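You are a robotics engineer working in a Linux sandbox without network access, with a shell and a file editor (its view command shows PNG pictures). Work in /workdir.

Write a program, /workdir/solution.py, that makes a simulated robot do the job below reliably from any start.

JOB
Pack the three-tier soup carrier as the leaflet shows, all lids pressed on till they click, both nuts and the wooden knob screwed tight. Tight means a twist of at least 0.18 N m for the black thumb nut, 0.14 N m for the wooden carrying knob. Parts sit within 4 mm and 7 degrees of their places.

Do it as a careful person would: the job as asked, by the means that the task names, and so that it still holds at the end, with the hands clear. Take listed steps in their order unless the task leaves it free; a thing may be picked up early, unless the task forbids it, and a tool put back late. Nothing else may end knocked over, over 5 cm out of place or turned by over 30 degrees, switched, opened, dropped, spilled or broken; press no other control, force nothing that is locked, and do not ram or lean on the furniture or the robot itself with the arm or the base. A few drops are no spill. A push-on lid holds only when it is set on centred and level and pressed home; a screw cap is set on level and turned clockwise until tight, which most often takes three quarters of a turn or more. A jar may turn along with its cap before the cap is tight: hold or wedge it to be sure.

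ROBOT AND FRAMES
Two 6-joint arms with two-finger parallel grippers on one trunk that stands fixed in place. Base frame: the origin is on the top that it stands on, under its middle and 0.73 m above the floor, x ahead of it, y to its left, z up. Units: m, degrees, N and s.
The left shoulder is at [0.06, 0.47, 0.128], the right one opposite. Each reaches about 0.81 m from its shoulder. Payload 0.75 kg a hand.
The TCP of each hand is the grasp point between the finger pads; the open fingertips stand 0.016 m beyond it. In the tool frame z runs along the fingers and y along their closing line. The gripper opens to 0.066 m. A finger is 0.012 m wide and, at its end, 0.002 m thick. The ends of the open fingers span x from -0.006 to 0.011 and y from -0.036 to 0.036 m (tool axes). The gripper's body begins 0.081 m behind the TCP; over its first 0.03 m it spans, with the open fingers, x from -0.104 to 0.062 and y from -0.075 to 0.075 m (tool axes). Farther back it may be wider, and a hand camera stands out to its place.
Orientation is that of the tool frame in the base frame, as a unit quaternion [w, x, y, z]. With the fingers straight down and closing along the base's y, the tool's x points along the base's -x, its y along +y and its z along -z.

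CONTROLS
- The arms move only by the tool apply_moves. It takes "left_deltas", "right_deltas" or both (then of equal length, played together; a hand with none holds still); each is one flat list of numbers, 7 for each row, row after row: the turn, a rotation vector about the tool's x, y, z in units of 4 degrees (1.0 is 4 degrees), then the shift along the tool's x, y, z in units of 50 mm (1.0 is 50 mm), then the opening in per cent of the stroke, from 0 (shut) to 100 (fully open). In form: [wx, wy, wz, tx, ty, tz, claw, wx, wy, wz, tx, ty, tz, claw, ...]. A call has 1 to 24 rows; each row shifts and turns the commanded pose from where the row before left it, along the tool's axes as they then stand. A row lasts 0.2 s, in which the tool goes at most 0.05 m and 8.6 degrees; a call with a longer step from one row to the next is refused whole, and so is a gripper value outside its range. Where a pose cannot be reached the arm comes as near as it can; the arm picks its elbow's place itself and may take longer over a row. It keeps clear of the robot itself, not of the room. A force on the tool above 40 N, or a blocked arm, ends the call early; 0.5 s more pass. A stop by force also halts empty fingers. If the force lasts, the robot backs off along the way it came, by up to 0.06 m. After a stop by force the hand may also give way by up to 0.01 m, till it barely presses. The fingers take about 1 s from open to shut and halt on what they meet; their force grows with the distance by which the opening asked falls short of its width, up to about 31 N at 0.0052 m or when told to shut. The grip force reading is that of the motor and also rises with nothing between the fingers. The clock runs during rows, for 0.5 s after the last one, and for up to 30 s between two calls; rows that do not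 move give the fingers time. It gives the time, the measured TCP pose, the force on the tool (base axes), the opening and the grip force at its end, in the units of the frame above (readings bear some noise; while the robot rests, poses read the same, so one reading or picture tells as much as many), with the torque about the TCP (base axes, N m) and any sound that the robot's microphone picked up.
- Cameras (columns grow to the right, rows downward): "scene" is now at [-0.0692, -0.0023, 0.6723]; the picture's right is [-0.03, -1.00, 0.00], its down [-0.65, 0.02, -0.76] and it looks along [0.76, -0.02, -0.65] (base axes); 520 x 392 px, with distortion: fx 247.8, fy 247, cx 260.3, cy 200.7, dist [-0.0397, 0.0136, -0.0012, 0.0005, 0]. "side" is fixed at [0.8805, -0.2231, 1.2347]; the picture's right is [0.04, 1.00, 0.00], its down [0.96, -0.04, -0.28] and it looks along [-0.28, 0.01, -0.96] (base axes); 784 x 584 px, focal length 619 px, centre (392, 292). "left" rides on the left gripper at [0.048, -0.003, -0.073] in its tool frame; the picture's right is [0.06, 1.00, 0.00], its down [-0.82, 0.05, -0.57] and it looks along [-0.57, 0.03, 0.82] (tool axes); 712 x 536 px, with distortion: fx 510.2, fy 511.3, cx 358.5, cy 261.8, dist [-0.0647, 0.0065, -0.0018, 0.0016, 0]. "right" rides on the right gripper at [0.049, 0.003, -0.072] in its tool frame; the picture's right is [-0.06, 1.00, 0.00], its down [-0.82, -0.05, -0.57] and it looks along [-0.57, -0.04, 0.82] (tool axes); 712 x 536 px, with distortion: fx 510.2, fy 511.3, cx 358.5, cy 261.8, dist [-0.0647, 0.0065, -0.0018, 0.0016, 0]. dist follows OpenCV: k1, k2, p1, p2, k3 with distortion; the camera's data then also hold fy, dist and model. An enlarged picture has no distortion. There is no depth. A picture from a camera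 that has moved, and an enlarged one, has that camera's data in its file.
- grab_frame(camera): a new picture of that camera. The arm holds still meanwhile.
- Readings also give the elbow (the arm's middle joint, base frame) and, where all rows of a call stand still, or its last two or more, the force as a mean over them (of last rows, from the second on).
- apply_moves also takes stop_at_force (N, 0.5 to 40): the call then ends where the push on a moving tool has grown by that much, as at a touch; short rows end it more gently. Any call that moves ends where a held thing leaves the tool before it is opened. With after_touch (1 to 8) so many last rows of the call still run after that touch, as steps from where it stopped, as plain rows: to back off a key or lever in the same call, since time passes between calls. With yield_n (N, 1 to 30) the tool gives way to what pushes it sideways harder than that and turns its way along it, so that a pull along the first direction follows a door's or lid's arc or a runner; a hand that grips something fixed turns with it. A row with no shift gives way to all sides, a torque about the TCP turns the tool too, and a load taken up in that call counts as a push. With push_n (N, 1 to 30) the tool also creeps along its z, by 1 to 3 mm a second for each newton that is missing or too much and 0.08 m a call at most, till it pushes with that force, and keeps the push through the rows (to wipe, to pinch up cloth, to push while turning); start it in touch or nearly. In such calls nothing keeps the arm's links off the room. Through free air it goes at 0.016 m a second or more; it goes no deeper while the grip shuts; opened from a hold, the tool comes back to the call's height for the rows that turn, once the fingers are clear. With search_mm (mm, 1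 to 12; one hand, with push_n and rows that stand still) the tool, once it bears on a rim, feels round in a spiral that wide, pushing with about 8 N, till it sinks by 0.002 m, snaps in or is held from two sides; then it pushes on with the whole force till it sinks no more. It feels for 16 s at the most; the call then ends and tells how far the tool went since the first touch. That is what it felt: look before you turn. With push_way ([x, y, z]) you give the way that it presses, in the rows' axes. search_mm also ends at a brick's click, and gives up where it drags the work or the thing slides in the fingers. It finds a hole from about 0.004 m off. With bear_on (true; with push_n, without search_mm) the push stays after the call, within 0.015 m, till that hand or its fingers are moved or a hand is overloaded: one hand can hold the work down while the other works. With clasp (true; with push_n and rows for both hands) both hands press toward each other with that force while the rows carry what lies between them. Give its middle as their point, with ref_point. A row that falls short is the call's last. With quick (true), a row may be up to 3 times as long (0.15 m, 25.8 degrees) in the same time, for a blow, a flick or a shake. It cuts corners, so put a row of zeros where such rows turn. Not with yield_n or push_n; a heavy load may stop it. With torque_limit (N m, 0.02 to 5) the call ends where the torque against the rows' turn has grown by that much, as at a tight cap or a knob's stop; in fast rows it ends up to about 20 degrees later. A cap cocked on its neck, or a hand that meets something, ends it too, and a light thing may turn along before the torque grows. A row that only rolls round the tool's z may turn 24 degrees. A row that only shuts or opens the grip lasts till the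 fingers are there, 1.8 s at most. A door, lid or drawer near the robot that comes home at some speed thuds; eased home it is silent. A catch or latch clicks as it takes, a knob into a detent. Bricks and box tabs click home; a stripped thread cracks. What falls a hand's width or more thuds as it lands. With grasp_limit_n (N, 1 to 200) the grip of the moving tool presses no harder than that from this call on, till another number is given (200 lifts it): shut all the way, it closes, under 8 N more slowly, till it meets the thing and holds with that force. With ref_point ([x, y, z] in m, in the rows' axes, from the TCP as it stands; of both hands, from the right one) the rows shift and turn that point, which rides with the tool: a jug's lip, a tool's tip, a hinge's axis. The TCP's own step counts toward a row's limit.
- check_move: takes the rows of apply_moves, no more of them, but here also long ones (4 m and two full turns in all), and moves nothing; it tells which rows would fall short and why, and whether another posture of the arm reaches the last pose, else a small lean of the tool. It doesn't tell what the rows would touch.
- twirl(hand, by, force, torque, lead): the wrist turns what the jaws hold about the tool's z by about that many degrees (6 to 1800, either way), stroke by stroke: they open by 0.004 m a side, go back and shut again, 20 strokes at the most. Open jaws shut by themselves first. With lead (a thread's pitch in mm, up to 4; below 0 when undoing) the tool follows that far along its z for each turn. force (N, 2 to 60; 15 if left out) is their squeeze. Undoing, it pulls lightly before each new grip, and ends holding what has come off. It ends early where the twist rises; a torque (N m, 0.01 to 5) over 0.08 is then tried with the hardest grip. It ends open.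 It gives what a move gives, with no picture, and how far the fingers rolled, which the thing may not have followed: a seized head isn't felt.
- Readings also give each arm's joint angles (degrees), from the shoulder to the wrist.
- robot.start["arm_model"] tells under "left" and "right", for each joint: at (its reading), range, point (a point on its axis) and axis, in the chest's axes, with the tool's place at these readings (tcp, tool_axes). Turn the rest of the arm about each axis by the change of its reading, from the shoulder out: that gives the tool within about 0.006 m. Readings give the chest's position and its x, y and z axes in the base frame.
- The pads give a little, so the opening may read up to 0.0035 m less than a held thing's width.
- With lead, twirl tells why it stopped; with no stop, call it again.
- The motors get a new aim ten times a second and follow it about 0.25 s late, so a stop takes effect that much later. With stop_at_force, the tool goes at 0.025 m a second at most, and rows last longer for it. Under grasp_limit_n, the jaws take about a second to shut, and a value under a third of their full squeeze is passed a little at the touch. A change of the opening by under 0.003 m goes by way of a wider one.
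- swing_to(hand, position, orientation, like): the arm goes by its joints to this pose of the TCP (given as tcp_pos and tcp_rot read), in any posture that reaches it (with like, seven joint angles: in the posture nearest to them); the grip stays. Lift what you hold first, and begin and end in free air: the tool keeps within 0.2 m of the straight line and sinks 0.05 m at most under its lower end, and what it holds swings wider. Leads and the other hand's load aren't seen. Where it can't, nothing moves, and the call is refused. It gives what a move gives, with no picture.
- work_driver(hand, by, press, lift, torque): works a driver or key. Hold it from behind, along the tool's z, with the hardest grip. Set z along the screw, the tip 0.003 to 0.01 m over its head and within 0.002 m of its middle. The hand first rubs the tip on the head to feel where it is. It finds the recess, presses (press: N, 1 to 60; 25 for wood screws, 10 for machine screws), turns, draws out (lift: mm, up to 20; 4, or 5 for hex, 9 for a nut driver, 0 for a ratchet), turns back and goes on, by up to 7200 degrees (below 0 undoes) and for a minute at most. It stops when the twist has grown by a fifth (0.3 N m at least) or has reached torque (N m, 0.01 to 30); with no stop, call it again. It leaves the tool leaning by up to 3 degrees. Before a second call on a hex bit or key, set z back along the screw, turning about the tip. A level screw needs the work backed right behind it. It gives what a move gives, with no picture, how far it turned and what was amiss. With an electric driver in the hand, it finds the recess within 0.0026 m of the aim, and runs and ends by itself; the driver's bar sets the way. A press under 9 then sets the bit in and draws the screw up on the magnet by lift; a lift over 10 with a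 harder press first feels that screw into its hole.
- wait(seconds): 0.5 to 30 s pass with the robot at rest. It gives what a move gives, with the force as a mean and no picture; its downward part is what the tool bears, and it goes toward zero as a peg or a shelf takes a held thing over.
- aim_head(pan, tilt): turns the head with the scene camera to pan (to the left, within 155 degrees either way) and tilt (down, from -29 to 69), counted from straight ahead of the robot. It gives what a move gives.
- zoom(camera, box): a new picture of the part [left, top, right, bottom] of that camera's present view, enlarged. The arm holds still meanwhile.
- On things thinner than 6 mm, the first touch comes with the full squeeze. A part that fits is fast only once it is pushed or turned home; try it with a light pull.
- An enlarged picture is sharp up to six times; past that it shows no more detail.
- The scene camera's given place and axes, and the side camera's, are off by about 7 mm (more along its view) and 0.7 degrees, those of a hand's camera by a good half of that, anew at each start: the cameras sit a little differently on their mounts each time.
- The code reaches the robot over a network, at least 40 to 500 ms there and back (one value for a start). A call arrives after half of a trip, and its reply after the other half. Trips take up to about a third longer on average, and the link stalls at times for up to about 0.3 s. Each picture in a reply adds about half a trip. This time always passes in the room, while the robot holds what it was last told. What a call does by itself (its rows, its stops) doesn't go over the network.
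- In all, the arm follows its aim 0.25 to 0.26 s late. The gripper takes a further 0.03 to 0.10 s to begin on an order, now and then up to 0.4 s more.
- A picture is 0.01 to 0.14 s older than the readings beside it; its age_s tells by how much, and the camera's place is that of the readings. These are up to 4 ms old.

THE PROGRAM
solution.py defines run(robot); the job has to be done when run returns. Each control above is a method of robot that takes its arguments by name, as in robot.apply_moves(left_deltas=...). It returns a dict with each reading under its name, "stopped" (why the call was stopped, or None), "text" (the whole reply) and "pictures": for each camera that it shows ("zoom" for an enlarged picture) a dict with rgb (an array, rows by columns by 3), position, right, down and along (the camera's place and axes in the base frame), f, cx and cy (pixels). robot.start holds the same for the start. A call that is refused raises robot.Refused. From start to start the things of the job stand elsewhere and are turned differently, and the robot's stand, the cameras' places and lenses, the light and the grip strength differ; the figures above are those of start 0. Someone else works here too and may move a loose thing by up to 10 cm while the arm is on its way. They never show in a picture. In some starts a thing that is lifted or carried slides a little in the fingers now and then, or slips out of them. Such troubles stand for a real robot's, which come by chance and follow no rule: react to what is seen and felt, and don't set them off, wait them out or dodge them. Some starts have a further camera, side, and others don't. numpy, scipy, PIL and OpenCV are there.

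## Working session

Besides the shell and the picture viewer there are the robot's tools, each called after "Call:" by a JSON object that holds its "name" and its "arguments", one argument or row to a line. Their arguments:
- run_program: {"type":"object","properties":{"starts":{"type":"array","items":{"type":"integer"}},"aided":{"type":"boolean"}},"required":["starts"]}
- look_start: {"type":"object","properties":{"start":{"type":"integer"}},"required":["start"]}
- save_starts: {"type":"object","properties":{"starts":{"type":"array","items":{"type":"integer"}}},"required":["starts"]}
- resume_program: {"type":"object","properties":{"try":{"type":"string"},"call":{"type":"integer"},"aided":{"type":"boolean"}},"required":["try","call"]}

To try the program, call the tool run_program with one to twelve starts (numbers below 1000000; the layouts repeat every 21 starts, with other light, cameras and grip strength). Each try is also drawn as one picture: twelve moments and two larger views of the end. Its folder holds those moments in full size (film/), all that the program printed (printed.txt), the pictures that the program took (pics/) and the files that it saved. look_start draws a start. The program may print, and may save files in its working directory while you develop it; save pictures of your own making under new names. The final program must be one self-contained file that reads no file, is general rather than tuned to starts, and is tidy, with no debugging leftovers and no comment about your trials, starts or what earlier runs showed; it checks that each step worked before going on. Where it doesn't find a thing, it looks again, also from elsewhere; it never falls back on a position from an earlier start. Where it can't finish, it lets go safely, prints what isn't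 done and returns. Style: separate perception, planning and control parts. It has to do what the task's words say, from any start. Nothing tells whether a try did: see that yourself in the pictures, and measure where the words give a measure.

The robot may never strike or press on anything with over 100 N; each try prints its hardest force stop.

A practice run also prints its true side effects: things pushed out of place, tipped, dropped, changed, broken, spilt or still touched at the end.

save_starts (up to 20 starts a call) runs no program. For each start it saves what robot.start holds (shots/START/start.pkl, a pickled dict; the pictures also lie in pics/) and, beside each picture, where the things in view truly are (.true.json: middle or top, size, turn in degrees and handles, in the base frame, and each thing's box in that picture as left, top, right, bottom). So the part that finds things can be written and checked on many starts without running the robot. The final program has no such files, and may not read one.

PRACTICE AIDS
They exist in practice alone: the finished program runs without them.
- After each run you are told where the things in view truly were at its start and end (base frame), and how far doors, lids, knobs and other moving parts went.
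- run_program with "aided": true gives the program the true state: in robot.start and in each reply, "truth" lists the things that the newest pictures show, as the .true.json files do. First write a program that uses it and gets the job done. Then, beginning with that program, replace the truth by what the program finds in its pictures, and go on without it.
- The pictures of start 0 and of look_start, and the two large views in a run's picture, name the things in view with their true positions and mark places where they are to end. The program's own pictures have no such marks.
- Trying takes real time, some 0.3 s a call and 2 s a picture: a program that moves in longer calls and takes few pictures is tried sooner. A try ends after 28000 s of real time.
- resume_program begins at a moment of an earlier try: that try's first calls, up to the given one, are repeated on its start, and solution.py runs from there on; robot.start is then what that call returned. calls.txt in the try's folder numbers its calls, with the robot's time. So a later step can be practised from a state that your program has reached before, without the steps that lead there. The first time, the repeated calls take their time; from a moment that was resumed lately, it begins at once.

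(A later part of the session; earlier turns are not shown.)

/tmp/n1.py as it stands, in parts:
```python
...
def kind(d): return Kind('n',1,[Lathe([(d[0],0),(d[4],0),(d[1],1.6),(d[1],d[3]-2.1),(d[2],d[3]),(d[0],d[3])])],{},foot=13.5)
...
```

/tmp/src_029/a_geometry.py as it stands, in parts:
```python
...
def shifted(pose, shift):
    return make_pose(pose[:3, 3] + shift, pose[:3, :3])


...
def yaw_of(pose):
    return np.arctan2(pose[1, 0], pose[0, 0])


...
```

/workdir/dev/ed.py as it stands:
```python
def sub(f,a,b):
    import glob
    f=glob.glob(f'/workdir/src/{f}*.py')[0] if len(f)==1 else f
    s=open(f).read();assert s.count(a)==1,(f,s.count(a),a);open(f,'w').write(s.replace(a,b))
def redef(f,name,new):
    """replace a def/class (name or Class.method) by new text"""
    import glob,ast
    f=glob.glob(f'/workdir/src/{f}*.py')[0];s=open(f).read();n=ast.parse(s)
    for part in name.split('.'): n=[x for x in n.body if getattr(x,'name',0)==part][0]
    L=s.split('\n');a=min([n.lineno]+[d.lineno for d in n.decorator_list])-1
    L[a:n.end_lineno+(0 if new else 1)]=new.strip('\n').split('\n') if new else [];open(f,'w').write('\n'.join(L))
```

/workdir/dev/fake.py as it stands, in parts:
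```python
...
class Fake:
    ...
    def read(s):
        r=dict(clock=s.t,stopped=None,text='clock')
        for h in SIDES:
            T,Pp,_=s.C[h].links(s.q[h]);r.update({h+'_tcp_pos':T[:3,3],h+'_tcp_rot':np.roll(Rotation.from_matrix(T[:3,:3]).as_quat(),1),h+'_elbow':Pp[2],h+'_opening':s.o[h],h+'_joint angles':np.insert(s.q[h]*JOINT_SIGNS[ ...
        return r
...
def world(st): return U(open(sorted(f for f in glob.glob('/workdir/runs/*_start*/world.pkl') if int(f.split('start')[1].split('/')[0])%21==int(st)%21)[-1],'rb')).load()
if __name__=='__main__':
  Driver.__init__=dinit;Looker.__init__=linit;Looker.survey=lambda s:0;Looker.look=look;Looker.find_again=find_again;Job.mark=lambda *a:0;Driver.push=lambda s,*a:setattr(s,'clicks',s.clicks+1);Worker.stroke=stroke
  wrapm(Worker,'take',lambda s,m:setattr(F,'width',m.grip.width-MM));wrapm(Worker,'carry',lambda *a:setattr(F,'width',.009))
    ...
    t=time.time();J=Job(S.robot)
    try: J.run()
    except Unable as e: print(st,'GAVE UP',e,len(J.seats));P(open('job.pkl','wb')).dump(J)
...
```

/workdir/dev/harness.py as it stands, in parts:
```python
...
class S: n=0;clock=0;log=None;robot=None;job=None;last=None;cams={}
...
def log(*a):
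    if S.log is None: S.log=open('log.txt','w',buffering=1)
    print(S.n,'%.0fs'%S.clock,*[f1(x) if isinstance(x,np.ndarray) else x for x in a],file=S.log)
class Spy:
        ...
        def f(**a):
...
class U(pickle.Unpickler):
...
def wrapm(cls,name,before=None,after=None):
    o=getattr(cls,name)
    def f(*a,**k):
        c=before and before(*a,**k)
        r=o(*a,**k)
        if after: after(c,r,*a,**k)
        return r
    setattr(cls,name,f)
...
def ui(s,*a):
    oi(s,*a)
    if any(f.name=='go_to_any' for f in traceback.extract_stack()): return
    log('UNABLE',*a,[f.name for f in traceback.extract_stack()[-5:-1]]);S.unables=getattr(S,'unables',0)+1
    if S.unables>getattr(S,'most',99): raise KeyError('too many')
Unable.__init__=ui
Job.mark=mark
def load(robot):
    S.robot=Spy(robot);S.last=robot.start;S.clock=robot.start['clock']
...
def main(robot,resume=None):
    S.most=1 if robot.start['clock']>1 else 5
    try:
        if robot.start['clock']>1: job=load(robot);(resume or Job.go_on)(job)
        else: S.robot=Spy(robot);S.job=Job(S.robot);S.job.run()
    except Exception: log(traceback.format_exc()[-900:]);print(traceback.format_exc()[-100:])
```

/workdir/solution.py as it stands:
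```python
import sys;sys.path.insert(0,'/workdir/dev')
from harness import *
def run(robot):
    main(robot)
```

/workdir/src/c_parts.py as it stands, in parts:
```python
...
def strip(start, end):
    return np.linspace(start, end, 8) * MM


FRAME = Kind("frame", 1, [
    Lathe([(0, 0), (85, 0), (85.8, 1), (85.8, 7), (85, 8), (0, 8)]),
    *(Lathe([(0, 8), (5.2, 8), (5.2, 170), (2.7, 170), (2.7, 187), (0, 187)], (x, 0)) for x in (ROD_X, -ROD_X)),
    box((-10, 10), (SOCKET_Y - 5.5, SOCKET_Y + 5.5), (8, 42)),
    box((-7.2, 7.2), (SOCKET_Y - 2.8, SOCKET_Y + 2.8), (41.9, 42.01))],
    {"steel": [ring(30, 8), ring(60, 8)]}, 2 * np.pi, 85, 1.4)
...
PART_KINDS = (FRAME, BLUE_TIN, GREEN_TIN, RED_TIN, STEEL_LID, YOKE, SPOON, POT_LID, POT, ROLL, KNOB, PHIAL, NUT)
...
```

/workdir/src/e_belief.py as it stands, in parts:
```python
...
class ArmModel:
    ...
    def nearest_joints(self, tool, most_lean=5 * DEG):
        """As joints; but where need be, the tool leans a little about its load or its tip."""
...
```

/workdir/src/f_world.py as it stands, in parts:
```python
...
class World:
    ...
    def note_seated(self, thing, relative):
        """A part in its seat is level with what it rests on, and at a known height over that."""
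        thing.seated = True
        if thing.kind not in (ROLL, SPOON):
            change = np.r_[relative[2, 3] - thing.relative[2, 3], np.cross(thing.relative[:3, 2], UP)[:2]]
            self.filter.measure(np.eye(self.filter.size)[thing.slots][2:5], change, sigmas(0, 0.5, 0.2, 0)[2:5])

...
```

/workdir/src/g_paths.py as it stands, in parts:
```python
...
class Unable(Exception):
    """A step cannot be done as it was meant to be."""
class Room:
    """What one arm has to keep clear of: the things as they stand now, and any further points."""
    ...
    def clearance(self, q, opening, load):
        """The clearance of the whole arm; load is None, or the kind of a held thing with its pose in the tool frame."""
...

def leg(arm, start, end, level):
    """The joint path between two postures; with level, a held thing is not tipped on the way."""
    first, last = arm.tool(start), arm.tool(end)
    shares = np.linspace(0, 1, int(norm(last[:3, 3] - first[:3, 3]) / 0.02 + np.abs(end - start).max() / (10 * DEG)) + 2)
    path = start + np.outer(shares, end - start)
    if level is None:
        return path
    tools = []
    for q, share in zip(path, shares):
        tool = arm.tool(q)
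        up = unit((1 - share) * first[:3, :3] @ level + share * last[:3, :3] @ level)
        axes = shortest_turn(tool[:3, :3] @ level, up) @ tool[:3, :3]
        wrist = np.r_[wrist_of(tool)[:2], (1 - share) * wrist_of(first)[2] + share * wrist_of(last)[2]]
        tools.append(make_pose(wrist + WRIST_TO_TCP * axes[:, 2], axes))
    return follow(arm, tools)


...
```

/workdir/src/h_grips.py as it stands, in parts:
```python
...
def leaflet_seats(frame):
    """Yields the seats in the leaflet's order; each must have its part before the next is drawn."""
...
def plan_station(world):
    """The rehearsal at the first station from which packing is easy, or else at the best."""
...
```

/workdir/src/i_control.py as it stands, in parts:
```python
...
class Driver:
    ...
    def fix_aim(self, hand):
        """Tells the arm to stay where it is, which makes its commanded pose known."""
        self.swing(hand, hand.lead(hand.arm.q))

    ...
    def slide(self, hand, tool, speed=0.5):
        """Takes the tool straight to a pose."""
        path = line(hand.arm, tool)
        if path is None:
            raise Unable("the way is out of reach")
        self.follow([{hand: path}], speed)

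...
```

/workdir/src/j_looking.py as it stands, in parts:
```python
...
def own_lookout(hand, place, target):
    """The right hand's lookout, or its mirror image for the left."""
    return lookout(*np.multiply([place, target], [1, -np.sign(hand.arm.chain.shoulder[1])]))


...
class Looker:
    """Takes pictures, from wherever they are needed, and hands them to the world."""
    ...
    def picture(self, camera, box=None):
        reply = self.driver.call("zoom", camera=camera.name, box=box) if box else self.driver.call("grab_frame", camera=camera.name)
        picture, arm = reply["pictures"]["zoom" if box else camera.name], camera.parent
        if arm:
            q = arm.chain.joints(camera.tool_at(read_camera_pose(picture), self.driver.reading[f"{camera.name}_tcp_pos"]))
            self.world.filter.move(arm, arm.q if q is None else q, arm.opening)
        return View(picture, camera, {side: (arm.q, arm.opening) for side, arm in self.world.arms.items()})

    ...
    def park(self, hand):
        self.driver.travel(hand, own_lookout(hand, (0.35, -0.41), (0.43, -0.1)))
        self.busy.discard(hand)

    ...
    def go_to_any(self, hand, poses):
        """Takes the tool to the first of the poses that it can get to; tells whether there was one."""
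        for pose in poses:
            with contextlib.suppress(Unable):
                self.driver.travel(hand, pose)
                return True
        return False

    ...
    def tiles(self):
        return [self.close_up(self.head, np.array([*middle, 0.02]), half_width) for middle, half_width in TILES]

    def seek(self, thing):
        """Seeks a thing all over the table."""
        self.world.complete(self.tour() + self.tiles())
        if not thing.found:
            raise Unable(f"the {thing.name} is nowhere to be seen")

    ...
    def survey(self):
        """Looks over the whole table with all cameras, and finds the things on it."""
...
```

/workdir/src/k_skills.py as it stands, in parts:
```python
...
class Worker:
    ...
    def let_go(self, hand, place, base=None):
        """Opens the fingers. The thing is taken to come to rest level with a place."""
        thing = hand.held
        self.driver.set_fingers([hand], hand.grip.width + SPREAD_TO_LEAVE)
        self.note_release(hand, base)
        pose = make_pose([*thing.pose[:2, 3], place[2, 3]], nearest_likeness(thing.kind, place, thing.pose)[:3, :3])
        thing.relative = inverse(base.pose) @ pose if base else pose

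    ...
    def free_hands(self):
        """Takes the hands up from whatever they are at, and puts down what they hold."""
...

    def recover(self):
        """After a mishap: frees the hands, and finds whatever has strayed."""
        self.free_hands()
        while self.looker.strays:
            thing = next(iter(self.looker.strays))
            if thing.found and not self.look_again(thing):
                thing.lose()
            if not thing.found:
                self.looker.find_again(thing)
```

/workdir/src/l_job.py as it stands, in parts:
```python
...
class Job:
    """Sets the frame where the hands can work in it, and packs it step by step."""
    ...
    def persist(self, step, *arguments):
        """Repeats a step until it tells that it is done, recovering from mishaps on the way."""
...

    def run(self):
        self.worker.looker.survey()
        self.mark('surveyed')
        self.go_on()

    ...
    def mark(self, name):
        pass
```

```bash
cd /workdir; cat /tmp/o.txt; head -30 src/a_geometry.py; grep -n "PART_KINDS" src/c_parts.py; grep -n "def lose" -A8 src/e_belief.py
```

```text
11 calls 1161 cpu 116 moves 22 strokes 94 ['b', 'b'] {'no hand can place the blue tin': 1, 'no hand can place the roll': 7, 'no hand can place the green tin': 1, 'no hand can place the pot': 4, 'no hand can place the pot lid': 5}
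10 calls 991 cpu 126 moves 25 strokes 67 ['b'] {'no hand can place the yoke': 5}
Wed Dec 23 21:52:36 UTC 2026
"""Packs the three-tier soup carrier.

The file has five parts: geometry, perception, planning, control and the job.
Lengths are in metres and angles in radians; shapes are drawn in millimetres.
A pose is a 4 x 4 matrix, and a small change of one is (shift, turn) in base axes.
"""
import collections
import contextlib
import copy
import functools
import itertools

import cv2
import numpy as np
from scipy.sparse.csgraph import dijkstra
from scipy.spatial import ConvexHull, cKDTree
from scipy.spatial.transform import Rotation

MM = 0.001
DEG = np.pi / 180
UP = np.array([0.0, 0.0, 1.0])
SIDES = ("left", "right")


# =============================================================================
# Geometry: poses and solids
# =============================================================================

def rank(option):
    """Options are tuples that are compared by their first item alone."""
99:PART_KINDS = (FRAME, BLUE_TIN, GREEN_TIN, RED_TIN, STEEL_LID, YOKE, SPOON, POT_LID, POT, ROLL, KNOB, PHIAL, NUT)
61:    def lose(self):
62-        self.last_spot = self.middle * [1, 1, 0]
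63-        self.relative, self.parent, self.seated = None, None, False
64-
65-    def rides_on(self, other):
66-        return self is other or self.parent is other or isinstance(self.parent, Thing) and self.parent.rides_on(other)
67-
68-
69-class Camera(Placed):
```

```bash
cd /workdir; cat > /tmp/e.py <<'EOF'
from ed import *
s=open('/workdir/src/l_job.py').read()
s=s[:s.index('    def run(self):')]+'''    def find_things(self):
        """Surveys the table, and looks once more for what is missing. Parts can still be sought when their turn comes."""
        self.worker.looker.survey()
        for thing in self.world.of(*PART_KINDS):
            if not thing.found:
                with contextlib.suppress(Unable):
                    self.worker.looker.seek(thing)
                break
        if not self.frame.found:
            raise Unable("the frame is nowhere to be seen")
        return True

    def set_up(self):
        """Brings the frame to where the hands can work in it, and the parts that it would shut in to where they are free."""
        self.plan = plan_station(self.world)
        for thing in self.plan.early:
            self.persist(self.set_aside, thing)
        self.persist(self.move_frame)
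        for thing in self.plan.late:
            self.persist(self.set_aside, thing)

    def complete(self, seat):
        self.persist(self.fill, seat, self.worker.driver.clicks)
        self.world.note_seated(seat.part, seat.relative)
        self.seats.append(seat)

    def run(self):
        self.persist(self.find_things)
        self.set_up()
        for seat in leaflet_seats(self.frame):
            self.complete(seat)

    def undone(self):
        """Names the parts that are not yet fitted and fastened."""
        done = collections.Counter([FRAME, *(seat.kind for seat in self.seats)])
        return [f"{kind.name} ({kind.count - done[kind]})" for kind in PART_KINDS if done[kind] < kind.count]


def run(robot):
    job = Job(robot)
    try:
        job.run()
    except Exception as mishap:
        print(f"Stopped: {mishap}. Not yet fitted and fastened: {', '.join(job.undone())}.")
    else:
        print("The carrier is packed: the lids have clicked, and the nuts and the knob are tight.")
    job.worker.stand_clear()
'''
open('/workdir/src/l_job.py','w').write(s)
sub('k','''    def recover(self):''','''    def let_go_here(self, hand):
        """Lowers a held thing until it is about to meet something, and opens the fingers."""
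        self.driver.fix_aim(hand)
        self.driver.slide(hand, shifted(hand.arm.pose, -free_descent(Room(self.world, hand.arm), hand.load) * UP), 0.3)
        self.let_go(hand, hand.held.pose)

    def stand_clear(self):
        """Leaves the hands empty and away from the work."""
        for attempt in range(4):
            with contextlib.suppress(Unable):
                for hand in self.hands.values():
                    if hand.held and attempt > 1:
                        self.let_go_here(hand)
                self.free_hands()
                for hand in list(self.looker.busy):
                    self.looker.park(hand)
                return

    def recover(self):''')
sub('g','''def leg(arm, start, end, level):''','''def free_descent(room, load):
    """How far the hand can go straight down before it or its load comes to touch something."""
    for depth in np.arange(2 * MM, 0.45, 2 * MM):
        q = room.arm.nearest_joints(shifted(room.arm.pose, -depth * UP))
        if q is None or room.clearance(q, room.arm.opening, load) < 2 * MM:
            break
    return depth - 2 * MM


def leg(arm, start, end, level):''')
redef('j','Looker.tour','''
    def tour(self, scatter=0.0):
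        """Pictures of the whole table by the hands' cameras, from lookouts that are shifted at random by about scatter."""
        views = []
        for hand in (hand for hand in self.driver.hands.values() if not hand.held):
            self.use(hand)
            views += [self.picture(self.world.cameras[hand.side]) for pair in CHANCE.normal(LOOKOUTS, scatter)
                      if self.go_to_any(hand, [own_lookout(hand, *pair)])]
            self.park(hand)
        return views
''')
sub('j','''        """Seeks a thing all over the table."""
        self.world.complete(self.tour() + self.tiles())''','''        """Seeks a thing all over the table, from other places each time."""
        self.world.complete(self.tour(0.03) + self.tiles())''')
H='/workdir/dev/harness.py'
sub(H,"if any(f.name=='go_to_any' for","if any(f.name in ('go_to_any','passing_trouble') for")
sub(H,"Job.mark=mark\n","""for m,nm in (('find_things','surveyed'),('set_up','carried'),('complete','done')): wrapm(Job,m,None,lambda c,r,j,*a,nm=nm:S.nomark or mark(j,nm))
S.nomark=False
wrapm(Job,'set_up',None,lambda c,r,j:log('STATION',j.plan.station[:2,3]/MM,'%.0f'%(yaw_of(j.plan.station)/DEG),'max trouble %.1f'%max(j.plan.troubles)))
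def go_on(job):
    if not job.plan: job.set_up()
    done=list(job.seats)
    for n,seat in enumerate(leaflet_seats(job.frame)):
        if n<len(done): seat.part=done[n].part
        else: job.complete(seat)
""")
sub(H,"(resume or Job.go_on)(job)","(resume or go_on)(job)")
sub(H,"S.job=Job(S.robot);S.job.run()","S.job=Job(S.robot);S.job.run();S.job.worker.stand_clear();log('FINISHED');print('finished')")
sub('/workdir/dev/fake.py',"Job.mark=lambda *a:0;","S.nomark=True;Looker.seek=lambda *a:0;")
sub('/workdir/dev/fake.py',"try: J.run()","try: J.run();J.worker.stand_clear()")
EOF
./py /tmp/e.py
cat > build.py <<'EOF'
"""python build.py [out]: joins src/*.py into one file."""
import glob,re,sys
parts=[re.sub(r'\Afrom [a-z]_\w+ import \*\n+','',open(f).read()).strip('\n') for f in sorted(glob.glob('/workdir/src/?_*.py'))]
open(sys.argv[1] if len(sys.argv)>1 else '/workdir/solution.py','w').write('\n\n\n'.join(parts)+'\n')
EOF
python build.py /tmp/built.py; cd /tmp && python -c "import built; print('ok')"; wc /tmp/built.py; cd /workdir; timeout 400 ./fk 2 12
```

```text
ok
  2950  17921 148538 /tmp/built.py
2 calls 746 cpu 38 moves 23 strokes 36 ['b', 'b'] {}
12 calls 777 cpu 52 moves 26 strokes 32 [] {}
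```

Call:
{"name": "run_program", "arguments": {
  "starts": [23,27,28,29,30,31,32,38,41,42,54,56]
}}

```text
start 23: the program ran to its end; ended at 2329 s after 1331 calls; force stops 0; side effects: none; picture: runs/036_start23/film.png
truly, at the start (base frame, m): carrier frame middle [0.42, -0.007, 0.093], turned -165.0 degrees; blue tin middle [0.37, -0.437, 0.034], turned -88.0 degrees; green tin middle [0.604, -0.408, 0.034], turned -60.0 degrees; red soup tin middle [0.321, 0.367, 0.034], turned 57.0 degrees; mini roll middle [0.237, -0.258, 0.015], turned 40.0 degrees; mini roll middle [0.389, -0.315, 0.024], turned -89.0 degrees; mini roll middle [0.529, -0.247, 0.024], turned 54.0 degrees; mini roll middle [0.459, -0.251, 0.024], turned 125.0 degrees; chutney pot middle [0.613, -0.228, 0.024], turned -132.0 degrees; oil phial middle [0.619, 0.19, 0.028], turned -131.0 degrees; chutney pot middle [0.441, -0.158, 0.024], turned -178.0 degrees; oil phial middle [0.509, 0.393, 0.028], turned 168.0 degrees; carrier yoke middle [0.415, 0.155, 0.026], turned -180.0 degrees; carrier spoon middle [0.491, 0.23, 0.083], turned 90.0 degrees; chutney lid middle [0.583, 0.058, 0.008], turned -91.0 degrees; chutney lid middle [0.63, -0.07, 0.008], turned -169.0 degrees
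truly, at the end (base frame, m): carrier frame middle [0.38, -0.042, 0.093], turned 141.0 degrees; blue tin middle [0.38, -0.042, 0.033], turned 141.0 degrees; green tin middle [0.38, -0.041, 0.079], turned -38.0 degrees; red soup tin middle [0.38, -0.042, 0.125], turned 140.0 degrees; mini roll middle [0.347, -0.046, 0.027], turned 60.0 degrees; mini roll middle [0.376, -0.007, 0.027], turned 155.0 degrees; mini roll middle [0.413, -0.038, 0.027], turned -42.0 degrees; mini roll middle [0.384, -0.077, 0.027], turned -126.0 degrees; chutney pot middle [0.401, -0.059, 0.072], turned 160.0 degrees; oil phial middle [0.404, -0.01, 0.077], turned 131.0 degrees; chutney pot middle [0.358, -0.025, 0.072], turned -80.0 degrees; oil phial middle [0.357, -0.073, 0.077], turned 55.0 degrees; carrier yoke middle [0.38, -0.041, 0.179], turned 140.0 degrees; carrier spoon middle [0.514, 0.021, 0.003], turned 51.0 degrees; chutney lid middle [0.358, -0.025, 0.082], turned -119.0 degrees; chutney lid middle [0.401, -0.059, 0.082], turned 153.0 degrees
('too many')
                                       ^^^^^^^^^^^^^^^^^^^^^^^^^^
KeyError: 'too many'

start 27: the program ran to its end; ended at 1962 s after 1224 calls; force stops 0; side effects: carrier spoon is still touched; picture: runs/036_start27/film.png
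truly, at the start (base frame, m): carrier frame middle [0.415, -0.015, 0.093], turned -4.0 degrees; blue tin middle [0.342, -0.394, 0.034], turned -128.0 degrees; green tin middle [0.557, -0.437, 0.034], turned -171.0 degrees; red soup tin middle [0.38, 0.437, 0.034], turned -175.0 degrees; mini roll middle [0.672, -0.154, 0.015], turned 122.0 degrees; mini roll middle [0.567, -0.007, 0.015], turned -84.0 degrees; mini roll middle [0.633, -0.042, 0.015], turned -127.0 degrees; mini roll middle [0.414, -0.154, 0.024], turned 90.0 degrees; chutney pot middle [0.575, 0.068, 0.015], turned -32.0 degrees; oil phial middle [0.608, 0.474, 0.028], turned 8.0 degrees; chutney pot middle [0.653, -0.32, 0.019], turned 92.0 degrees; oil phial middle [0.331, 0.275, 0.028], turned 88.0 degrees; carrier yoke middle [0.41, 0.175, 0.026], turned -179.0 degrees; carrier spoon middle [0.485, 0.251, 0.083], turned 91.0 degrees; chutney lid middle [0.431, -0.22, 0.017], turned -109.0 degrees; chutney lid middle [0.53, -0.183, 0.017], turned -165.0 degrees
truly, at the end (base frame, m): carrier frame middle [0.427, -0.013, 0.093], turned -1.0 degrees; blue tin middle [0.428, -0.014, 0.033], turned 179.0 degrees; green tin middle [0.427, -0.013, 0.079], turned -1.0 degrees; red soup tin middle [0.427, -0.012, 0.125], turned -1.0 degrees; mini roll middle [0.452, -0.04, 0.027], turned -34.0 degrees; mini roll middle [0.404, 0.01, 0.027], turned -63.0 degrees; mini roll middle [0.454, 0.009, 0.027], turned 157.0 degrees; mini roll middle [0.403, -0.038, 0.027], turned -60.0 degrees; chutney pot middle [0.456, -0.015, 0.072], turned 13.0 degrees; oil phial middle [0.429, 0.025, 0.077], turned -83.0 degrees; chutney pot middle [0.4, -0.014, 0.072], turned -117.0 degrees; oil phial middle [0.427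, -0.052, 0.077], turned 147.0 degrees; carrier yoke middle [0.427, -0.013, 0.179], turned 180.0 degrees; carrier spoon middle [0.472, 0.165, 0.175], turned 63.0 degrees; chutney lid middle [0.4, -0.014, 0.083], turned 41.0 degrees; chutney lid middle [0.456, -0.015, 0.083], turned 149.0 degrees
('too many')
                                       ^^^^^^^^^^^^^^^^^^^^^^^^^^
KeyError: 'too many'

start 28: the program ran to its end; ended at 2218 s after 1261 calls; force stops 0; side effects: none; picture: runs/036_start28/film.png
truly, at the start (base frame, m): carrier frame middle [0.516, -0.037, 0.093], turned 96.0 degrees; blue tin middle [0.445, -0.41, 0.034], turned 90.0 degrees; green tin middle [0.645, -0.452, 0.034], turned -24.0 degrees; red soup tin middle [0.445, 0.308, 0.034], turned 90.0 degrees; mini roll middle [0.347, -0.309, 0.018], turned -180.0 degrees; mini roll middle [0.402, -0.205, 0.024], turned 90.0 degrees; mini roll middle [0.537, -0.286, 0.024], turned 178.0 degrees; mini roll middle [0.605, -0.284, 0.024], turned -123.0 degrees; chutney pot middle [0.306, -0.428, 0.015], turned -22.0 degrees; oil phial middle [0.492, 0.145, 0.028], turned -98.0 degrees; chutney pot middle [0.537, -0.184, 0.024], turned 170.0 degrees; oil phial middle [0.272, 0.238, 0.019], turned 136.0 degrees; carrier yoke middle [0.465, 0.105, 0.026], turned -180.0 degrees; carrier spoon middle [0.541, 0.18, 0.083], turned 90.0 degrees; chutney lid middle [0.699, -0.105, 0.008], turned 105.0 degrees; chutney lid middle [0.671, -0.018, 0.008], turned 138.0 degrees
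truly, at the end (base frame, m): carrier frame middle [0.408, -0.086, 0.093], turned 151.0 degrees; blue tin middle [0.409, -0.086, 0.033], turned -29.0 degrees; green tin middle [0.409, -0.086, 0.079], turned -29.0 degrees; red soup tin middle [0.409, -0.087, 0.125], turned 151.0 degrees; mini roll middle [0.376, -0.096, 0.027], turned -176.0 degrees; mini roll middle [0.399, -0.053, 0.027], turned -72.0 degrees; mini roll middle [0.42, -0.118, 0.027], turned 15.0 degrees; mini roll middle [0.44, -0.078, 0.027], turned -121.0 degrees; chutney pot middle [0.383, -0.074, 0.072], turned -126.0 degrees; oil phial middle [0.428, -0.051, 0.077], turned 174.0 degrees; chutney pot middle [0.433, -0.101, 0.072], turned 82.0 degrees; oil phial middle [0.391, -0.12, 0.077], turned 138.0 degrees; carrier yoke middle [0.408, -0.086, 0.179], turned 151.0 degrees; carrier spoon middle [0.441, -0.025, 0.082], turned 151.0 degrees; chutney lid middle [0.383, -0.074, 0.083], turned -74.0 degrees; chutney lid middle [0.433, -0.101, 0.083], turned 126.0 degrees
finished

start 29: the program ran to its end; ended at 3172 s after 1604 calls; force stops 0; side effects: none; picture: runs/036_start29/film.png
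truly, at the start (base frame, m): carrier frame middle [0.51, -0.05, 0.093], turned 90.0 degrees; blue tin middle [0.405, -0.498, 0.034], turned 87.0 degrees; green tin middle [0.63, -0.427, 0.034], turned 17.0 degrees; red soup tin middle [0.394, 0.317, 0.034], turned 75.0 degrees; mini roll middle [0.452, -0.366, 0.024], turned -123.0 degrees; mini roll middle [0.402, -0.205, 0.024], turned 90.0 degrees; mini roll middle [0.247, -0.339, 0.015], turned -119.0 degrees; mini roll middle [0.66, -0.082, 0.015], turned -49.0 degrees; chutney pot middle [0.379, -0.127, 0.015], turned 41.0 degrees; oil phial middle [0.693, 0.211, 0.028], turned 171.0 degrees; chutney pot middle [0.594, -0.24, 0.024], turned -128.0 degrees; oil phial middle [0.719, 0.249, 0.01], turned -95.0 degrees; carrier yoke middle [0.475, 0.105, 0.026], turned 157.0 degrees; carrier spoon middle [0.542, 0.18, 0.083], turned 90.0 degrees; chutney lid middle [0.491, -0.21, 0.017], turned -2.0 degrees; chutney lid middle [0.655, -0.157, 0.013], turned -177.0 degrees
truly, at the end (base frame, m): carrier frame middle [0.403, -0.019, 0.093], turned 120.0 degrees; blue tin middle [0.402, -0.018, 0.033], turned -59.0 degrees; green tin middle [0.403, -0.018, 0.079], turned 121.0 degrees; red soup tin middle [0.402, -0.018, 0.125], turned 120.0 degrees; mini roll middle [0.411, 0.015, 0.027], turned -122.0 degrees; mini roll middle [0.394, -0.051, 0.027], turned -28.0 degrees; mini roll middle [0.372, -0.01, 0.027], turned -105.0 degrees; mini roll middle [0.437, -0.027, 0.027], turned -69.0 degrees; chutney pot middle [0.389, 0.005, 0.072], turned 6.0 degrees; oil phial middle [0.371, -0.038, 0.077], turned 37.0 degrees; chutney pot middle [0.417, -0.043, 0.072], turned 46.0 degrees; oil phial middle [0.438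, 0.001, 0.077], turned 134.0 degrees; carrier yoke middle [0.404, -0.019, 0.179], turned 120.0 degrees; carrier spoon middle [0.468, 0.019, 0.082], turned 120.0 degrees; chutney lid middle [0.389, 0.005, 0.083], turned 85.0 degrees; chutney lid middle [0.417, -0.043, 0.083], turned 96.0 degrees
finished

start 30: the program ran to its end; ended at 2363 s after 1542 calls; force stops 0; side effects: carrier roll broken; picture: runs/036_start30/film.png
truly, at the start (base frame, m): carrier frame middle [0.52, 0.012, 0.093], turned 90.0 degrees; blue tin middle [0.348, -0.362, 0.032], turned 156.0 degrees; green tin middle [0.655, -0.427, 0.034], turned -178.0 degrees; red soup tin middle [0.377, 0.387, 0.034], turned 83.0 degrees; mini roll middle [0.402, -0.221, 0.024], turned 90.0 degrees; mini roll middle [0.383, -0.026, 0.015], turned 169.0 degrees; mini roll middle [0.476, -0.237, 0.024], turned 95.0 degrees; mini roll middle [0.679, -0.036, 0.015], turned -129.0 degrees; chutney pot middle [0.507, -0.437, 0.024], turned 49.0 degrees; oil phial middle [0.686, 0.032, 0.019], turned 146.0 degrees; chutney pot middle [0.549, -0.179, 0.024], turned -65.0 degrees; oil phial middle [0.505, 0.218, 0.028], turned 95.0 degrees; carrier yoke middle [0.465, 0.155, 0.026], turned 180.0 degrees; carrier spoon middle [0.542, 0.23, 0.083], turned 90.0 degrees; chutney lid middle [0.702, -0.287, 0.015], turned 165.0 degrees; chutney lid middle [0.482, -0.136, 0.017], turned -176.0 degrees
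truly, at the end (base frame, m): carrier frame middle [0.421, -0.037, 0.093], turned 89.0 degrees; blue tin middle [0.42, -0.037, 0.033], turned -91.0 degrees; green tin middle [0.42, -0.037, 0.079], turned -91.0 degrees; red soup tin middle [0.42, -0.036, 0.125], turned -91.0 degrees; mini roll middle [0.396, -0.012, 0.027], turned 58.0 degrees; mini roll middle [0.397, -0.06, 0.027], turned -117.0 degrees; mini roll middle [0.445, -0.01, 0.027], turned 129.0 degrees; mini roll middle [0.445, -0.061, 0.027], turned 94.0 degrees; chutney pot middle [0.422, -0.009, 0.072], turned 154.0 degrees; oil phial middle [0.46, -0.037, 0.077], turned 9.0 degrees; chutney pot middle [0.419, -0.065, 0.072], turned -109.0 degrees; oil phial middle [0.382, -0.037, 0.077], turned -55.0 degrees; carrier yoke middle [0.421, -0.037, 0.179], turned 89.0 degrees; carrier spoon middle [0.492, -0.037, 0.082], turned 89.0 degrees; chutney lid middle [0.419, -0.065, 0.083], turned 15.0 degrees; chutney lid middle [0.422, -0.009, 0.083], turned 168.0 degrees
finished

start 31: the program ran to its end; ended at 2579 s after 1704 calls; force stops 1, the hardest at 40 N; side effects: none; picture: runs/036_start31/film.png
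truly, at the start (base frame, m): carrier frame middle [0.519, -0.05, 0.093], turned -5.0 degrees; blue tin middle [0.447, -0.468, 0.034], turned 41.0 degrees; green tin middle [0.65, -0.496, 0.034], turned 177.0 degrees; red soup tin middle [0.391, 0.34, 0.034], turned -100.0 degrees; mini roll middle [0.391, -0.211, 0.024], turned 166.0 degrees; mini roll middle [0.383, -0.028, 0.015], turned 35.0 degrees; mini roll middle [0.467, -0.208, 0.024], turned 176.0 degrees; mini roll middle [0.247, -0.32, 0.015], turned 23.0 degrees; chutney pot middle [0.581, -0.289, 0.024], turned -27.0 degrees; oil phial middle [0.367, -0.093, 0.019], turned 141.0 degrees; chutney pot middle [0.705, -0.321, 0.021], turned 75.0 degrees; oil phial middle [0.373, 0.213, 0.028], turned 84.0 degrees; carrier yoke middle [0.465, 0.105, 0.026], turned 180.0 degrees; carrier spoon middle [0.542, 0.18, 0.083], turned 90.0 degrees; chutney lid middle [0.677, -0.009, 0.008], turned 106.0 degrees; chutney lid middle [0.676, -0.248, 0.017], turned 143.0 degrees
truly, at the end (base frame, m): carrier frame middle [0.408, -0.021, 0.093], turned -36.0 degrees; blue tin middle [0.407, -0.02, 0.033], turned -36.0 degrees; green tin middle [0.407, -0.02, 0.079], turned 144.0 degrees; red soup tin middle [0.407, -0.02, 0.125], turned -36.0 degrees; mini roll middle [0.414, -0.058, 0.027], turned -124.0 degrees; mini roll middle [0.402, 0.015, 0.027], turned -148.0 degrees; mini roll middle [0.441, -0.015, 0.027], turned -176.0 degrees; mini roll middle [0.373, -0.027, 0.027], turned -72.0 degrees; chutney pot middle [0.385, -0.005, 0.072], turned 101.0 degrees; oil phial middle [0.431, 0.012, 0.077], turned 105.0 degrees; chutney pot middle [0.429, -0.037, 0.072], turned 9.0 degrees; oil phial middle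 [0.384, -0.052, 0.077], turned -28.0 degrees; carrier yoke middle [0.408, -0.02, 0.179], turned 144.0 degrees; carrier spoon middle [0.365, -0.082, 0.082], turned 142.0 degrees; chutney lid middle [0.429, -0.037, 0.083], turned 55.0 degrees; chutney lid middle [0.385, -0.005, 0.083], turned -104.0 degrees
finished

start 32: the program ran to its end; ended at 2335 s after 1746 calls; force stops 0; side effects: none; picture: runs/036_start32/film.png
truly, at the start (base frame, m): carrier frame middle [0.51, 0.05, 0.093], turned 90.0 degrees; blue tin middle [0.45, -0.336, 0.034], turned 90.0 degrees; green tin middle [0.674, -0.388, 0.034], turned 93.0 degrees; red soup tin middle [0.396, 0.463, 0.034], turned 4.0 degrees; mini roll middle [0.379, 0.015, 0.015], turned 42.0 degrees; mini roll middle [0.392, -0.132, 0.024], turned -129.0 degrees; mini roll middle [0.254, -0.179, 0.015], turned 150.0 degrees; mini roll middle [0.48, -0.131, 0.024], turned 90.0 degrees; chutney pot middle [0.56, -0.198, 0.024], turned 90.0 degrees; oil phial middle [0.585, 0.194, 0.028], turned 74.0 degrees; chutney pot middle [0.561, -0.13, 0.024], turned 90.0 degrees; oil phial middle [0.345, 0.253, 0.01], turned 88.0 degrees; carrier yoke middle [0.465, 0.205, 0.026], turned 180.0 degrees; carrier spoon middle [0.542, 0.28, 0.083], turned 90.0 degrees; chutney lid middle [0.641, -0.16, 0.017], turned 74.0 degrees; chutney lid middle [0.487, -0.204, 0.017], turned 32.0 degrees
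truly, at the end (base frame, m): carrier frame middle [0.423, -0.016, 0.093], turned 147.0 degrees; blue tin middle [0.421, -0.017, 0.033], turned -33.0 degrees; green tin middle [0.421, -0.017, 0.079], turned 147.0 degrees; red soup tin middle [0.422, -0.016, 0.125], turned -33.0 degrees; mini roll middle [0.414, 0.017, 0.027], turned -67.0 degrees; mini roll middle [0.429, -0.05, 0.027], turned 124.0 degrees; mini roll middle [0.389, -0.025, 0.027], turned -94.0 degrees; mini roll middle [0.457, -0.006, 0.027], turned 57.0 degrees; chutney pot middle [0.399, -0.002, 0.072], turned 177.0 degrees; oil phial middle [0.442, 0.017, 0.077], turned -64.0 degrees; chutney pot middle [0.444, -0.032, 0.072], turned 39.0 degrees; oil phial middle [0.4, -0.05, 0.077], turned 136.0 degrees; carrier yoke middle [0.423, -0.016, 0.179], turned 147.0 degrees; carrier spoon middle [0.459, 0.043, 0.082], turned 147.0 degrees; chutney lid middle [0.444, -0.032, 0.083], turned 28.0 degrees; chutney lid middle [0.399, -0.002, 0.083], turned 147.0 degrees
finished

start 38: the program ran to its end; ended at 1693 s after 1275 calls; force stops 0; side effects: none; picture: runs/036_start38/film.png
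truly, at the start (base frame, m): carrier frame middle [0.46, 0.05, 0.093], turned 90.0 degrees; blue tin middle [0.359, -0.303, 0.034], turned 80.0 degrees; green tin middle [0.589, -0.329, 0.034], turned 8.0 degrees; red soup tin middle [0.29, 0.411, 0.032], turned 15.0 degrees; mini roll middle [0.43, -0.104, 0.024], turned 70.0 degrees; mini roll middle [0.331, 0.056, 0.015], turned -34.0 degrees; mini roll middle [0.667, -0.11, 0.015], turned -58.0 degrees; mini roll middle [0.516, -0.081, 0.024], turned -159.0 degrees; chutney pot middle [0.359, -0.165, 0.024], turned -15.0 degrees; oil phial middle [0.518, 0.327, 0.028], turned 127.0 degrees; chutney pot middle [0.609, 0.087, 0.015], turned -106.0 degrees; oil phial middle [0.673, 0.32, 0.019], turned -90.0 degrees; carrier yoke middle [0.411, 0.219, 0.026], turned -178.0 degrees; carrier spoon middle [0.485, 0.296, 0.083], turned 92.0 degrees; chutney lid middle [0.634, -0.015, 0.008], turned -59.0 degrees; chutney lid middle [0.607, -0.188, 0.017], turned 62.0 degrees
truly, at the end (base frame, m): carrier frame middle [0.36, 0.096, 0.093], turned 35.0 degrees; blue tin middle [0.36, 0.096, 0.033], turned 35.0 degrees; green tin middle [0.361, 0.096, 0.079], turned 35.0 degrees; red soup tin middle [0.357, 0.096, 0.127], turned -146.0 degrees; mini roll middle [0.326, 0.103, 0.027], turned 66.0 degrees; mini roll middle [0.354, 0.062, 0.027], turned 75.0 degrees; mini roll middle [0.366, 0.131, 0.027], turned 69.0 degrees; mini roll middle [0.394, 0.089, 0.027], turned -95.0 degrees; chutney pot middle [0.338, 0.081, 0.072], turned 20.0 degrees; oil phial middle [0.383, 0.065, 0.077], turned -134.0 degrees; chutney pot middle [0.384, 0.112, 0.072], turned -55.0 degrees; oil phial middle [0.339, 0.128, 0.077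], turned -130.0 degrees; carrier yoke middle [0.36, 0.097, 0.181], turned -145.0 degrees; carrier spoon middle [0.484, 0.297, 0.083], turned 92.0 degrees; chutney lid middle [0.384, 0.112, 0.083], turned 82.0 degrees; chutney lid middle [0.338, 0.081, 0.083], turned 70.0 degrees
ersist
    raise trouble or Unable("it does not come right")
g_paths.Unable: it does not come right

start 41: the program ran to its end; ended at 1985 s after 1378 calls; force stops 0; side effects: none; picture: runs/036_start41/film.png
truly, at the start (base frame, m): carrier frame middle [0.542, 0.004, 0.093], turned -77.0 degrees; blue tin middle [0.419, -0.438, 0.034], turned -5.0 degrees; green tin middle [0.606, -0.385, 0.034], turned 87.0 degrees; red soup tin middle [0.367, 0.404, 0.034], turned -68.0 degrees; mini roll middle [0.429, -0.324, 0.024], turned -177.0 degrees; mini roll middle [0.472, -0.162, 0.024], turned 180.0 degrees; mini roll middle [0.381, 0.0, 0.015], turned 22.0 degrees; mini roll middle [0.355, -0.295, 0.02], turned 137.0 degrees; chutney pot middle [0.462, -0.261, 0.024], turned 58.0 degrees; oil phial middle [0.676, 0.203, 0.028], turned -94.0 degrees; chutney pot middle [0.707, -0.399, 0.019], turned 99.0 degrees; oil phial middle [0.49, 0.285, 0.028], turned -20.0 degrees; carrier yoke middle [0.465, 0.155, 0.026], turned 180.0 degrees; carrier spoon middle [0.542, 0.23, 0.083], turned 90.0 degrees; chutney lid middle [0.628, -0.193, 0.017], turned 129.0 degrees; chutney lid middle [0.552, -0.222, 0.017], turned 83.0 degrees
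truly, at the end (base frame, m): carrier frame middle [0.41, -0.048, 0.093], turned -47.0 degrees; blue tin middle [0.41, -0.049, 0.033], turned 133.0 degrees; green tin middle [0.409, -0.047, 0.079], turned 133.0 degrees; red soup tin middle [0.409, -0.047, 0.125], turned -48.0 degrees; mini roll middle [0.411, -0.015, 0.027], turned 61.0 degrees; mini roll middle [0.444, -0.048, 0.027], turned 54.0 degrees; mini roll middle [0.409, -0.084, 0.027], turned 111.0 degrees; mini roll middle [0.375, -0.048, 0.027], turned -150.0 degrees; chutney pot middle [0.391, -0.028, 0.072], turned 131.0 degrees; oil phial middle [0.438, -0.02, 0.077], turned -111.0 degrees; chutney pot middle [0.428, -0.069, 0.072], turned 89.0 degrees; oil phial middle [0.381, -0.074, 0.077], turned -38.0 degrees; carrier yoke middle [0.41, -0.048, 0.179], turned 132.0 degrees; carrier spoon middle [0.352, -0.101, 0.082], turned 133.0 degrees; chutney lid middle [0.428, -0.069, 0.083], turned 52.0 degrees; chutney lid middle [0.391, -0.028, 0.083], turned -159.0 degrees
finished

start 42: the program ran to its end; ended at 1930 s after 1289 calls; force stops 0; side effects: none; picture: runs/036_start42/film.png
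truly, at the start (base frame, m): carrier frame middle [0.51, -0.05, 0.093], turned 90.0 degrees; blue tin middle [0.445, -0.41, 0.034], turned 90.0 degrees; green tin middle [0.63, -0.45, 0.034], turned -112.0 degrees; red soup tin middle [0.372, 0.348, 0.034], turned -65.0 degrees; mini roll middle [0.371, -0.11, 0.015], turned -133.0 degrees; mini roll middle [0.441, -0.202, 0.024], turned 17.0 degrees; mini roll middle [0.715, -0.258, 0.015], turned 21.0 degrees; mini roll middle [0.326, -0.276, 0.015], turned 127.0 degrees; chutney pot middle [0.582, -0.276, 0.024], turned -179.0 degrees; oil phial middle [0.667, 0.199, 0.028], turned 148.0 degrees; chutney pot middle [0.555, -0.204, 0.024], turned 90.0 degrees; oil phial middle [0.505, 0.239, 0.028], turned 171.0 degrees; carrier yoke middle [0.467, 0.143, 0.026], turned 180.0 degrees; carrier spoon middle [0.544, 0.217, 0.083], turned 90.0 degrees; chutney lid middle [0.664, -0.118, 0.008], turned 25.0 degrees; chutney lid middle [0.64, -0.203, 0.017], turned 90.0 degrees
truly, at the end (base frame, m): carrier frame middle [0.387, -0.084, 0.093], turned 121.0 degrees; blue tin middle [0.387, -0.084, 0.033], turned -59.0 degrees; green tin middle [0.387, -0.084, 0.079], turned -60.0 degrees; red soup tin middle [0.388, -0.085, 0.125], turned -60.0 degrees; mini roll middle [0.379, -0.119, 0.027], turned -56.0 degrees; mini roll middle [0.395, -0.051, 0.027], turned -58.0 degrees; mini roll middle [0.42, -0.092, 0.027], turned 123.0 degrees; mini roll middle [0.354, -0.076, 0.027], turned 85.0 degrees; chutney pot middle [0.372, -0.061, 0.072], turned -73.0 degrees; oil phial middle [0.422, -0.064, 0.077], turned 119.0 degrees; chutney pot middle [0.4, -0.109, 0.072], turned 15.0 degrees; oil phial middle [0.353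, -0.103, 0.077], turned -70.0 degrees; carrier yoke middle [0.388, -0.084, 0.179], turned 121.0 degrees; carrier spoon middle [0.45, -0.046, 0.082], turned 121.0 degrees; chutney lid middle [0.4, -0.109, 0.083], turned -80.0 degrees; chutney lid middle [0.372, -0.061, 0.083], turned -166.0 degrees
finished

start 54: the program ran to its end; ended at 2068 s after 1353 calls; force stops 0; side effects: none; picture: runs/036_start54/film.png
truly, at the start (base frame, m): carrier frame middle [0.548, -0.064, 0.093], turned 90.0 degrees; blue tin middle [0.461, -0.502, 0.034], turned 78.0 degrees; green tin middle [0.675, -0.446, 0.034], turned -57.0 degrees; red soup tin middle [0.375, 0.34, 0.034], turned -138.0 degrees; mini roll middle [0.213, -0.299, 0.015], turned -147.0 degrees; mini roll middle [0.719, -0.232, 0.02], turned 31.0 degrees; mini roll middle [0.387, -0.174, 0.019], turned -11.0 degrees; mini roll middle [0.469, -0.236, 0.024], turned -173.0 degrees; chutney pot middle [0.686, -0.044, 0.015], turned 62.0 degrees; oil phial middle [0.535, 0.289, 0.028], turned 27.0 degrees; chutney pot middle [0.562, -0.228, 0.024], turned 33.0 degrees; oil phial middle [0.374, -0.032, 0.019], turned -138.0 degrees; carrier yoke middle [0.469, 0.115, 0.026], turned -180.0 degrees; carrier spoon middle [0.545, 0.19, 0.083], turned 90.0 degrees; chutney lid middle [0.414, -0.305, 0.017], turned -113.0 degrees; chutney lid middle [0.695, -0.141, 0.008], turned 3.0 degrees
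truly, at the end (base frame, m): carrier frame middle [0.423, -0.1, 0.093], turned 122.0 degrees; blue tin middle [0.422, -0.099, 0.033], turned -58.0 degrees; green tin middle [0.422, -0.1, 0.079], turned -58.0 degrees; red soup tin middle [0.422, -0.101, 0.125], turned 122.0 degrees; mini roll middle [0.389, -0.092, 0.027], turned 170.0 degrees; mini roll middle [0.458, -0.107, 0.027], turned -75.0 degrees; mini roll middle [0.415, -0.133, 0.027], turned 34.0 degrees; mini roll middle [0.429, -0.067, 0.027], turned -143.0 degrees; chutney pot middle [0.436, -0.124, 0.072], turned -26.0 degrees; oil phial middle [0.455, -0.078, 0.077], turned -14.0 degrees; chutney pot middle [0.406, -0.077, 0.072], turned 124.0 degrees; oil phial middle [0.39, -0.12, 0.077], turned -158.0 degrees; carrier yoke middle [0.423, -0.101, 0.179], turned 122.0 degrees; carrier spoon middle [0.482, -0.062, 0.082], turned 122.0 degrees; chutney lid middle [0.406, -0.077, 0.083], turned -7.0 degrees; chutney lid middle [0.436, -0.124, 0.083], turned -70.0 degrees
finished

start 56: the program ran to its end; ended at 346 s after 222 calls; force stops 0; side effects: none; picture: runs/036_start56/film.png
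truly, at the start (base frame, m): carrier frame middle [0.46, 0.05, 0.093], turned 90.0 degrees; blue tin middle [0.395, -0.31, 0.034], turned 90.0 degrees; green tin middle [0.615, -0.296, 0.034], turned 90.0 degrees; red soup tin middle [0.448, 0.473, 0.034], turned -87.0 degrees; mini roll middle [0.191, -0.207, 0.015], turned 72.0 degrees; mini roll middle [0.435, -0.146, 0.024], turned -167.0 degrees; mini roll middle [0.329, -0.003, 0.015], turned 48.0 degrees; mini roll middle [0.282, -0.254, 0.015], turned -55.0 degrees; chutney pot middle [0.512, -0.088, 0.024], turned -43.0 degrees; oil phial middle [0.318, 0.33, 0.028], turned 158.0 degrees; chutney pot middle [0.624, -0.041, 0.015], turned 26.0 degrees; oil phial middle [0.613, 0.118, 0.019], turned 157.0 degrees; carrier yoke middle [0.415, 0.205, 0.026], turned -180.0 degrees; carrier spoon middle [0.491, 0.28, 0.083], turned 90.0 degrees; chutney lid middle [0.526, -0.157, 0.017], turned -1.0 degrees; chutney lid middle [0.609, 0.047, 0.008], turned 132.0 degrees
truly, at the end (base frame, m): carrier frame middle [0.369, 0.085, 0.093], turned 59.0 degrees; blue tin middle [0.368, 0.085, 0.033], turned -121.0 degrees; green tin middle [0.615, -0.296, 0.034], turned 90.0 degrees; red soup tin middle [0.448, 0.473, 0.034], turned -87.0 degrees; mini roll middle [0.191, -0.207, 0.015], turned 72.0 degrees; mini roll middle [0.435, -0.146, 0.024], turned -167.0 degrees; mini roll middle [0.412, 0.314, 0.024], turned 33.0 degrees; mini roll middle [0.282, -0.254, 0.015], turned -55.0 degrees; chutney pot middle [0.512, -0.088, 0.024], turned -43.0 degrees; oil phial middle [0.318, 0.33, 0.028], turned 158.0 degrees; chutney pot middle [0.624, -0.041, 0.015], turned 26.0 degrees; oil phial middle [0.613,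 0.118, 0.019], turned 157.0 degrees; carrier yoke middle [0.415, 0.205, 0.026], turned -180.0 degrees; carrier spoon middle [0.491, 0.28, 0.083], turned 90.0 degrees; chutney lid middle [0.526, -0.157, 0.017], turned -1.0 degrees; chutney lid middle [0.609, 0.047, 0.008], turned 132.0 degrees
('too many')
                                       ^^^^^^^^^^^^^^^^^^^^^^^^^^
KeyError: 'too many'
```

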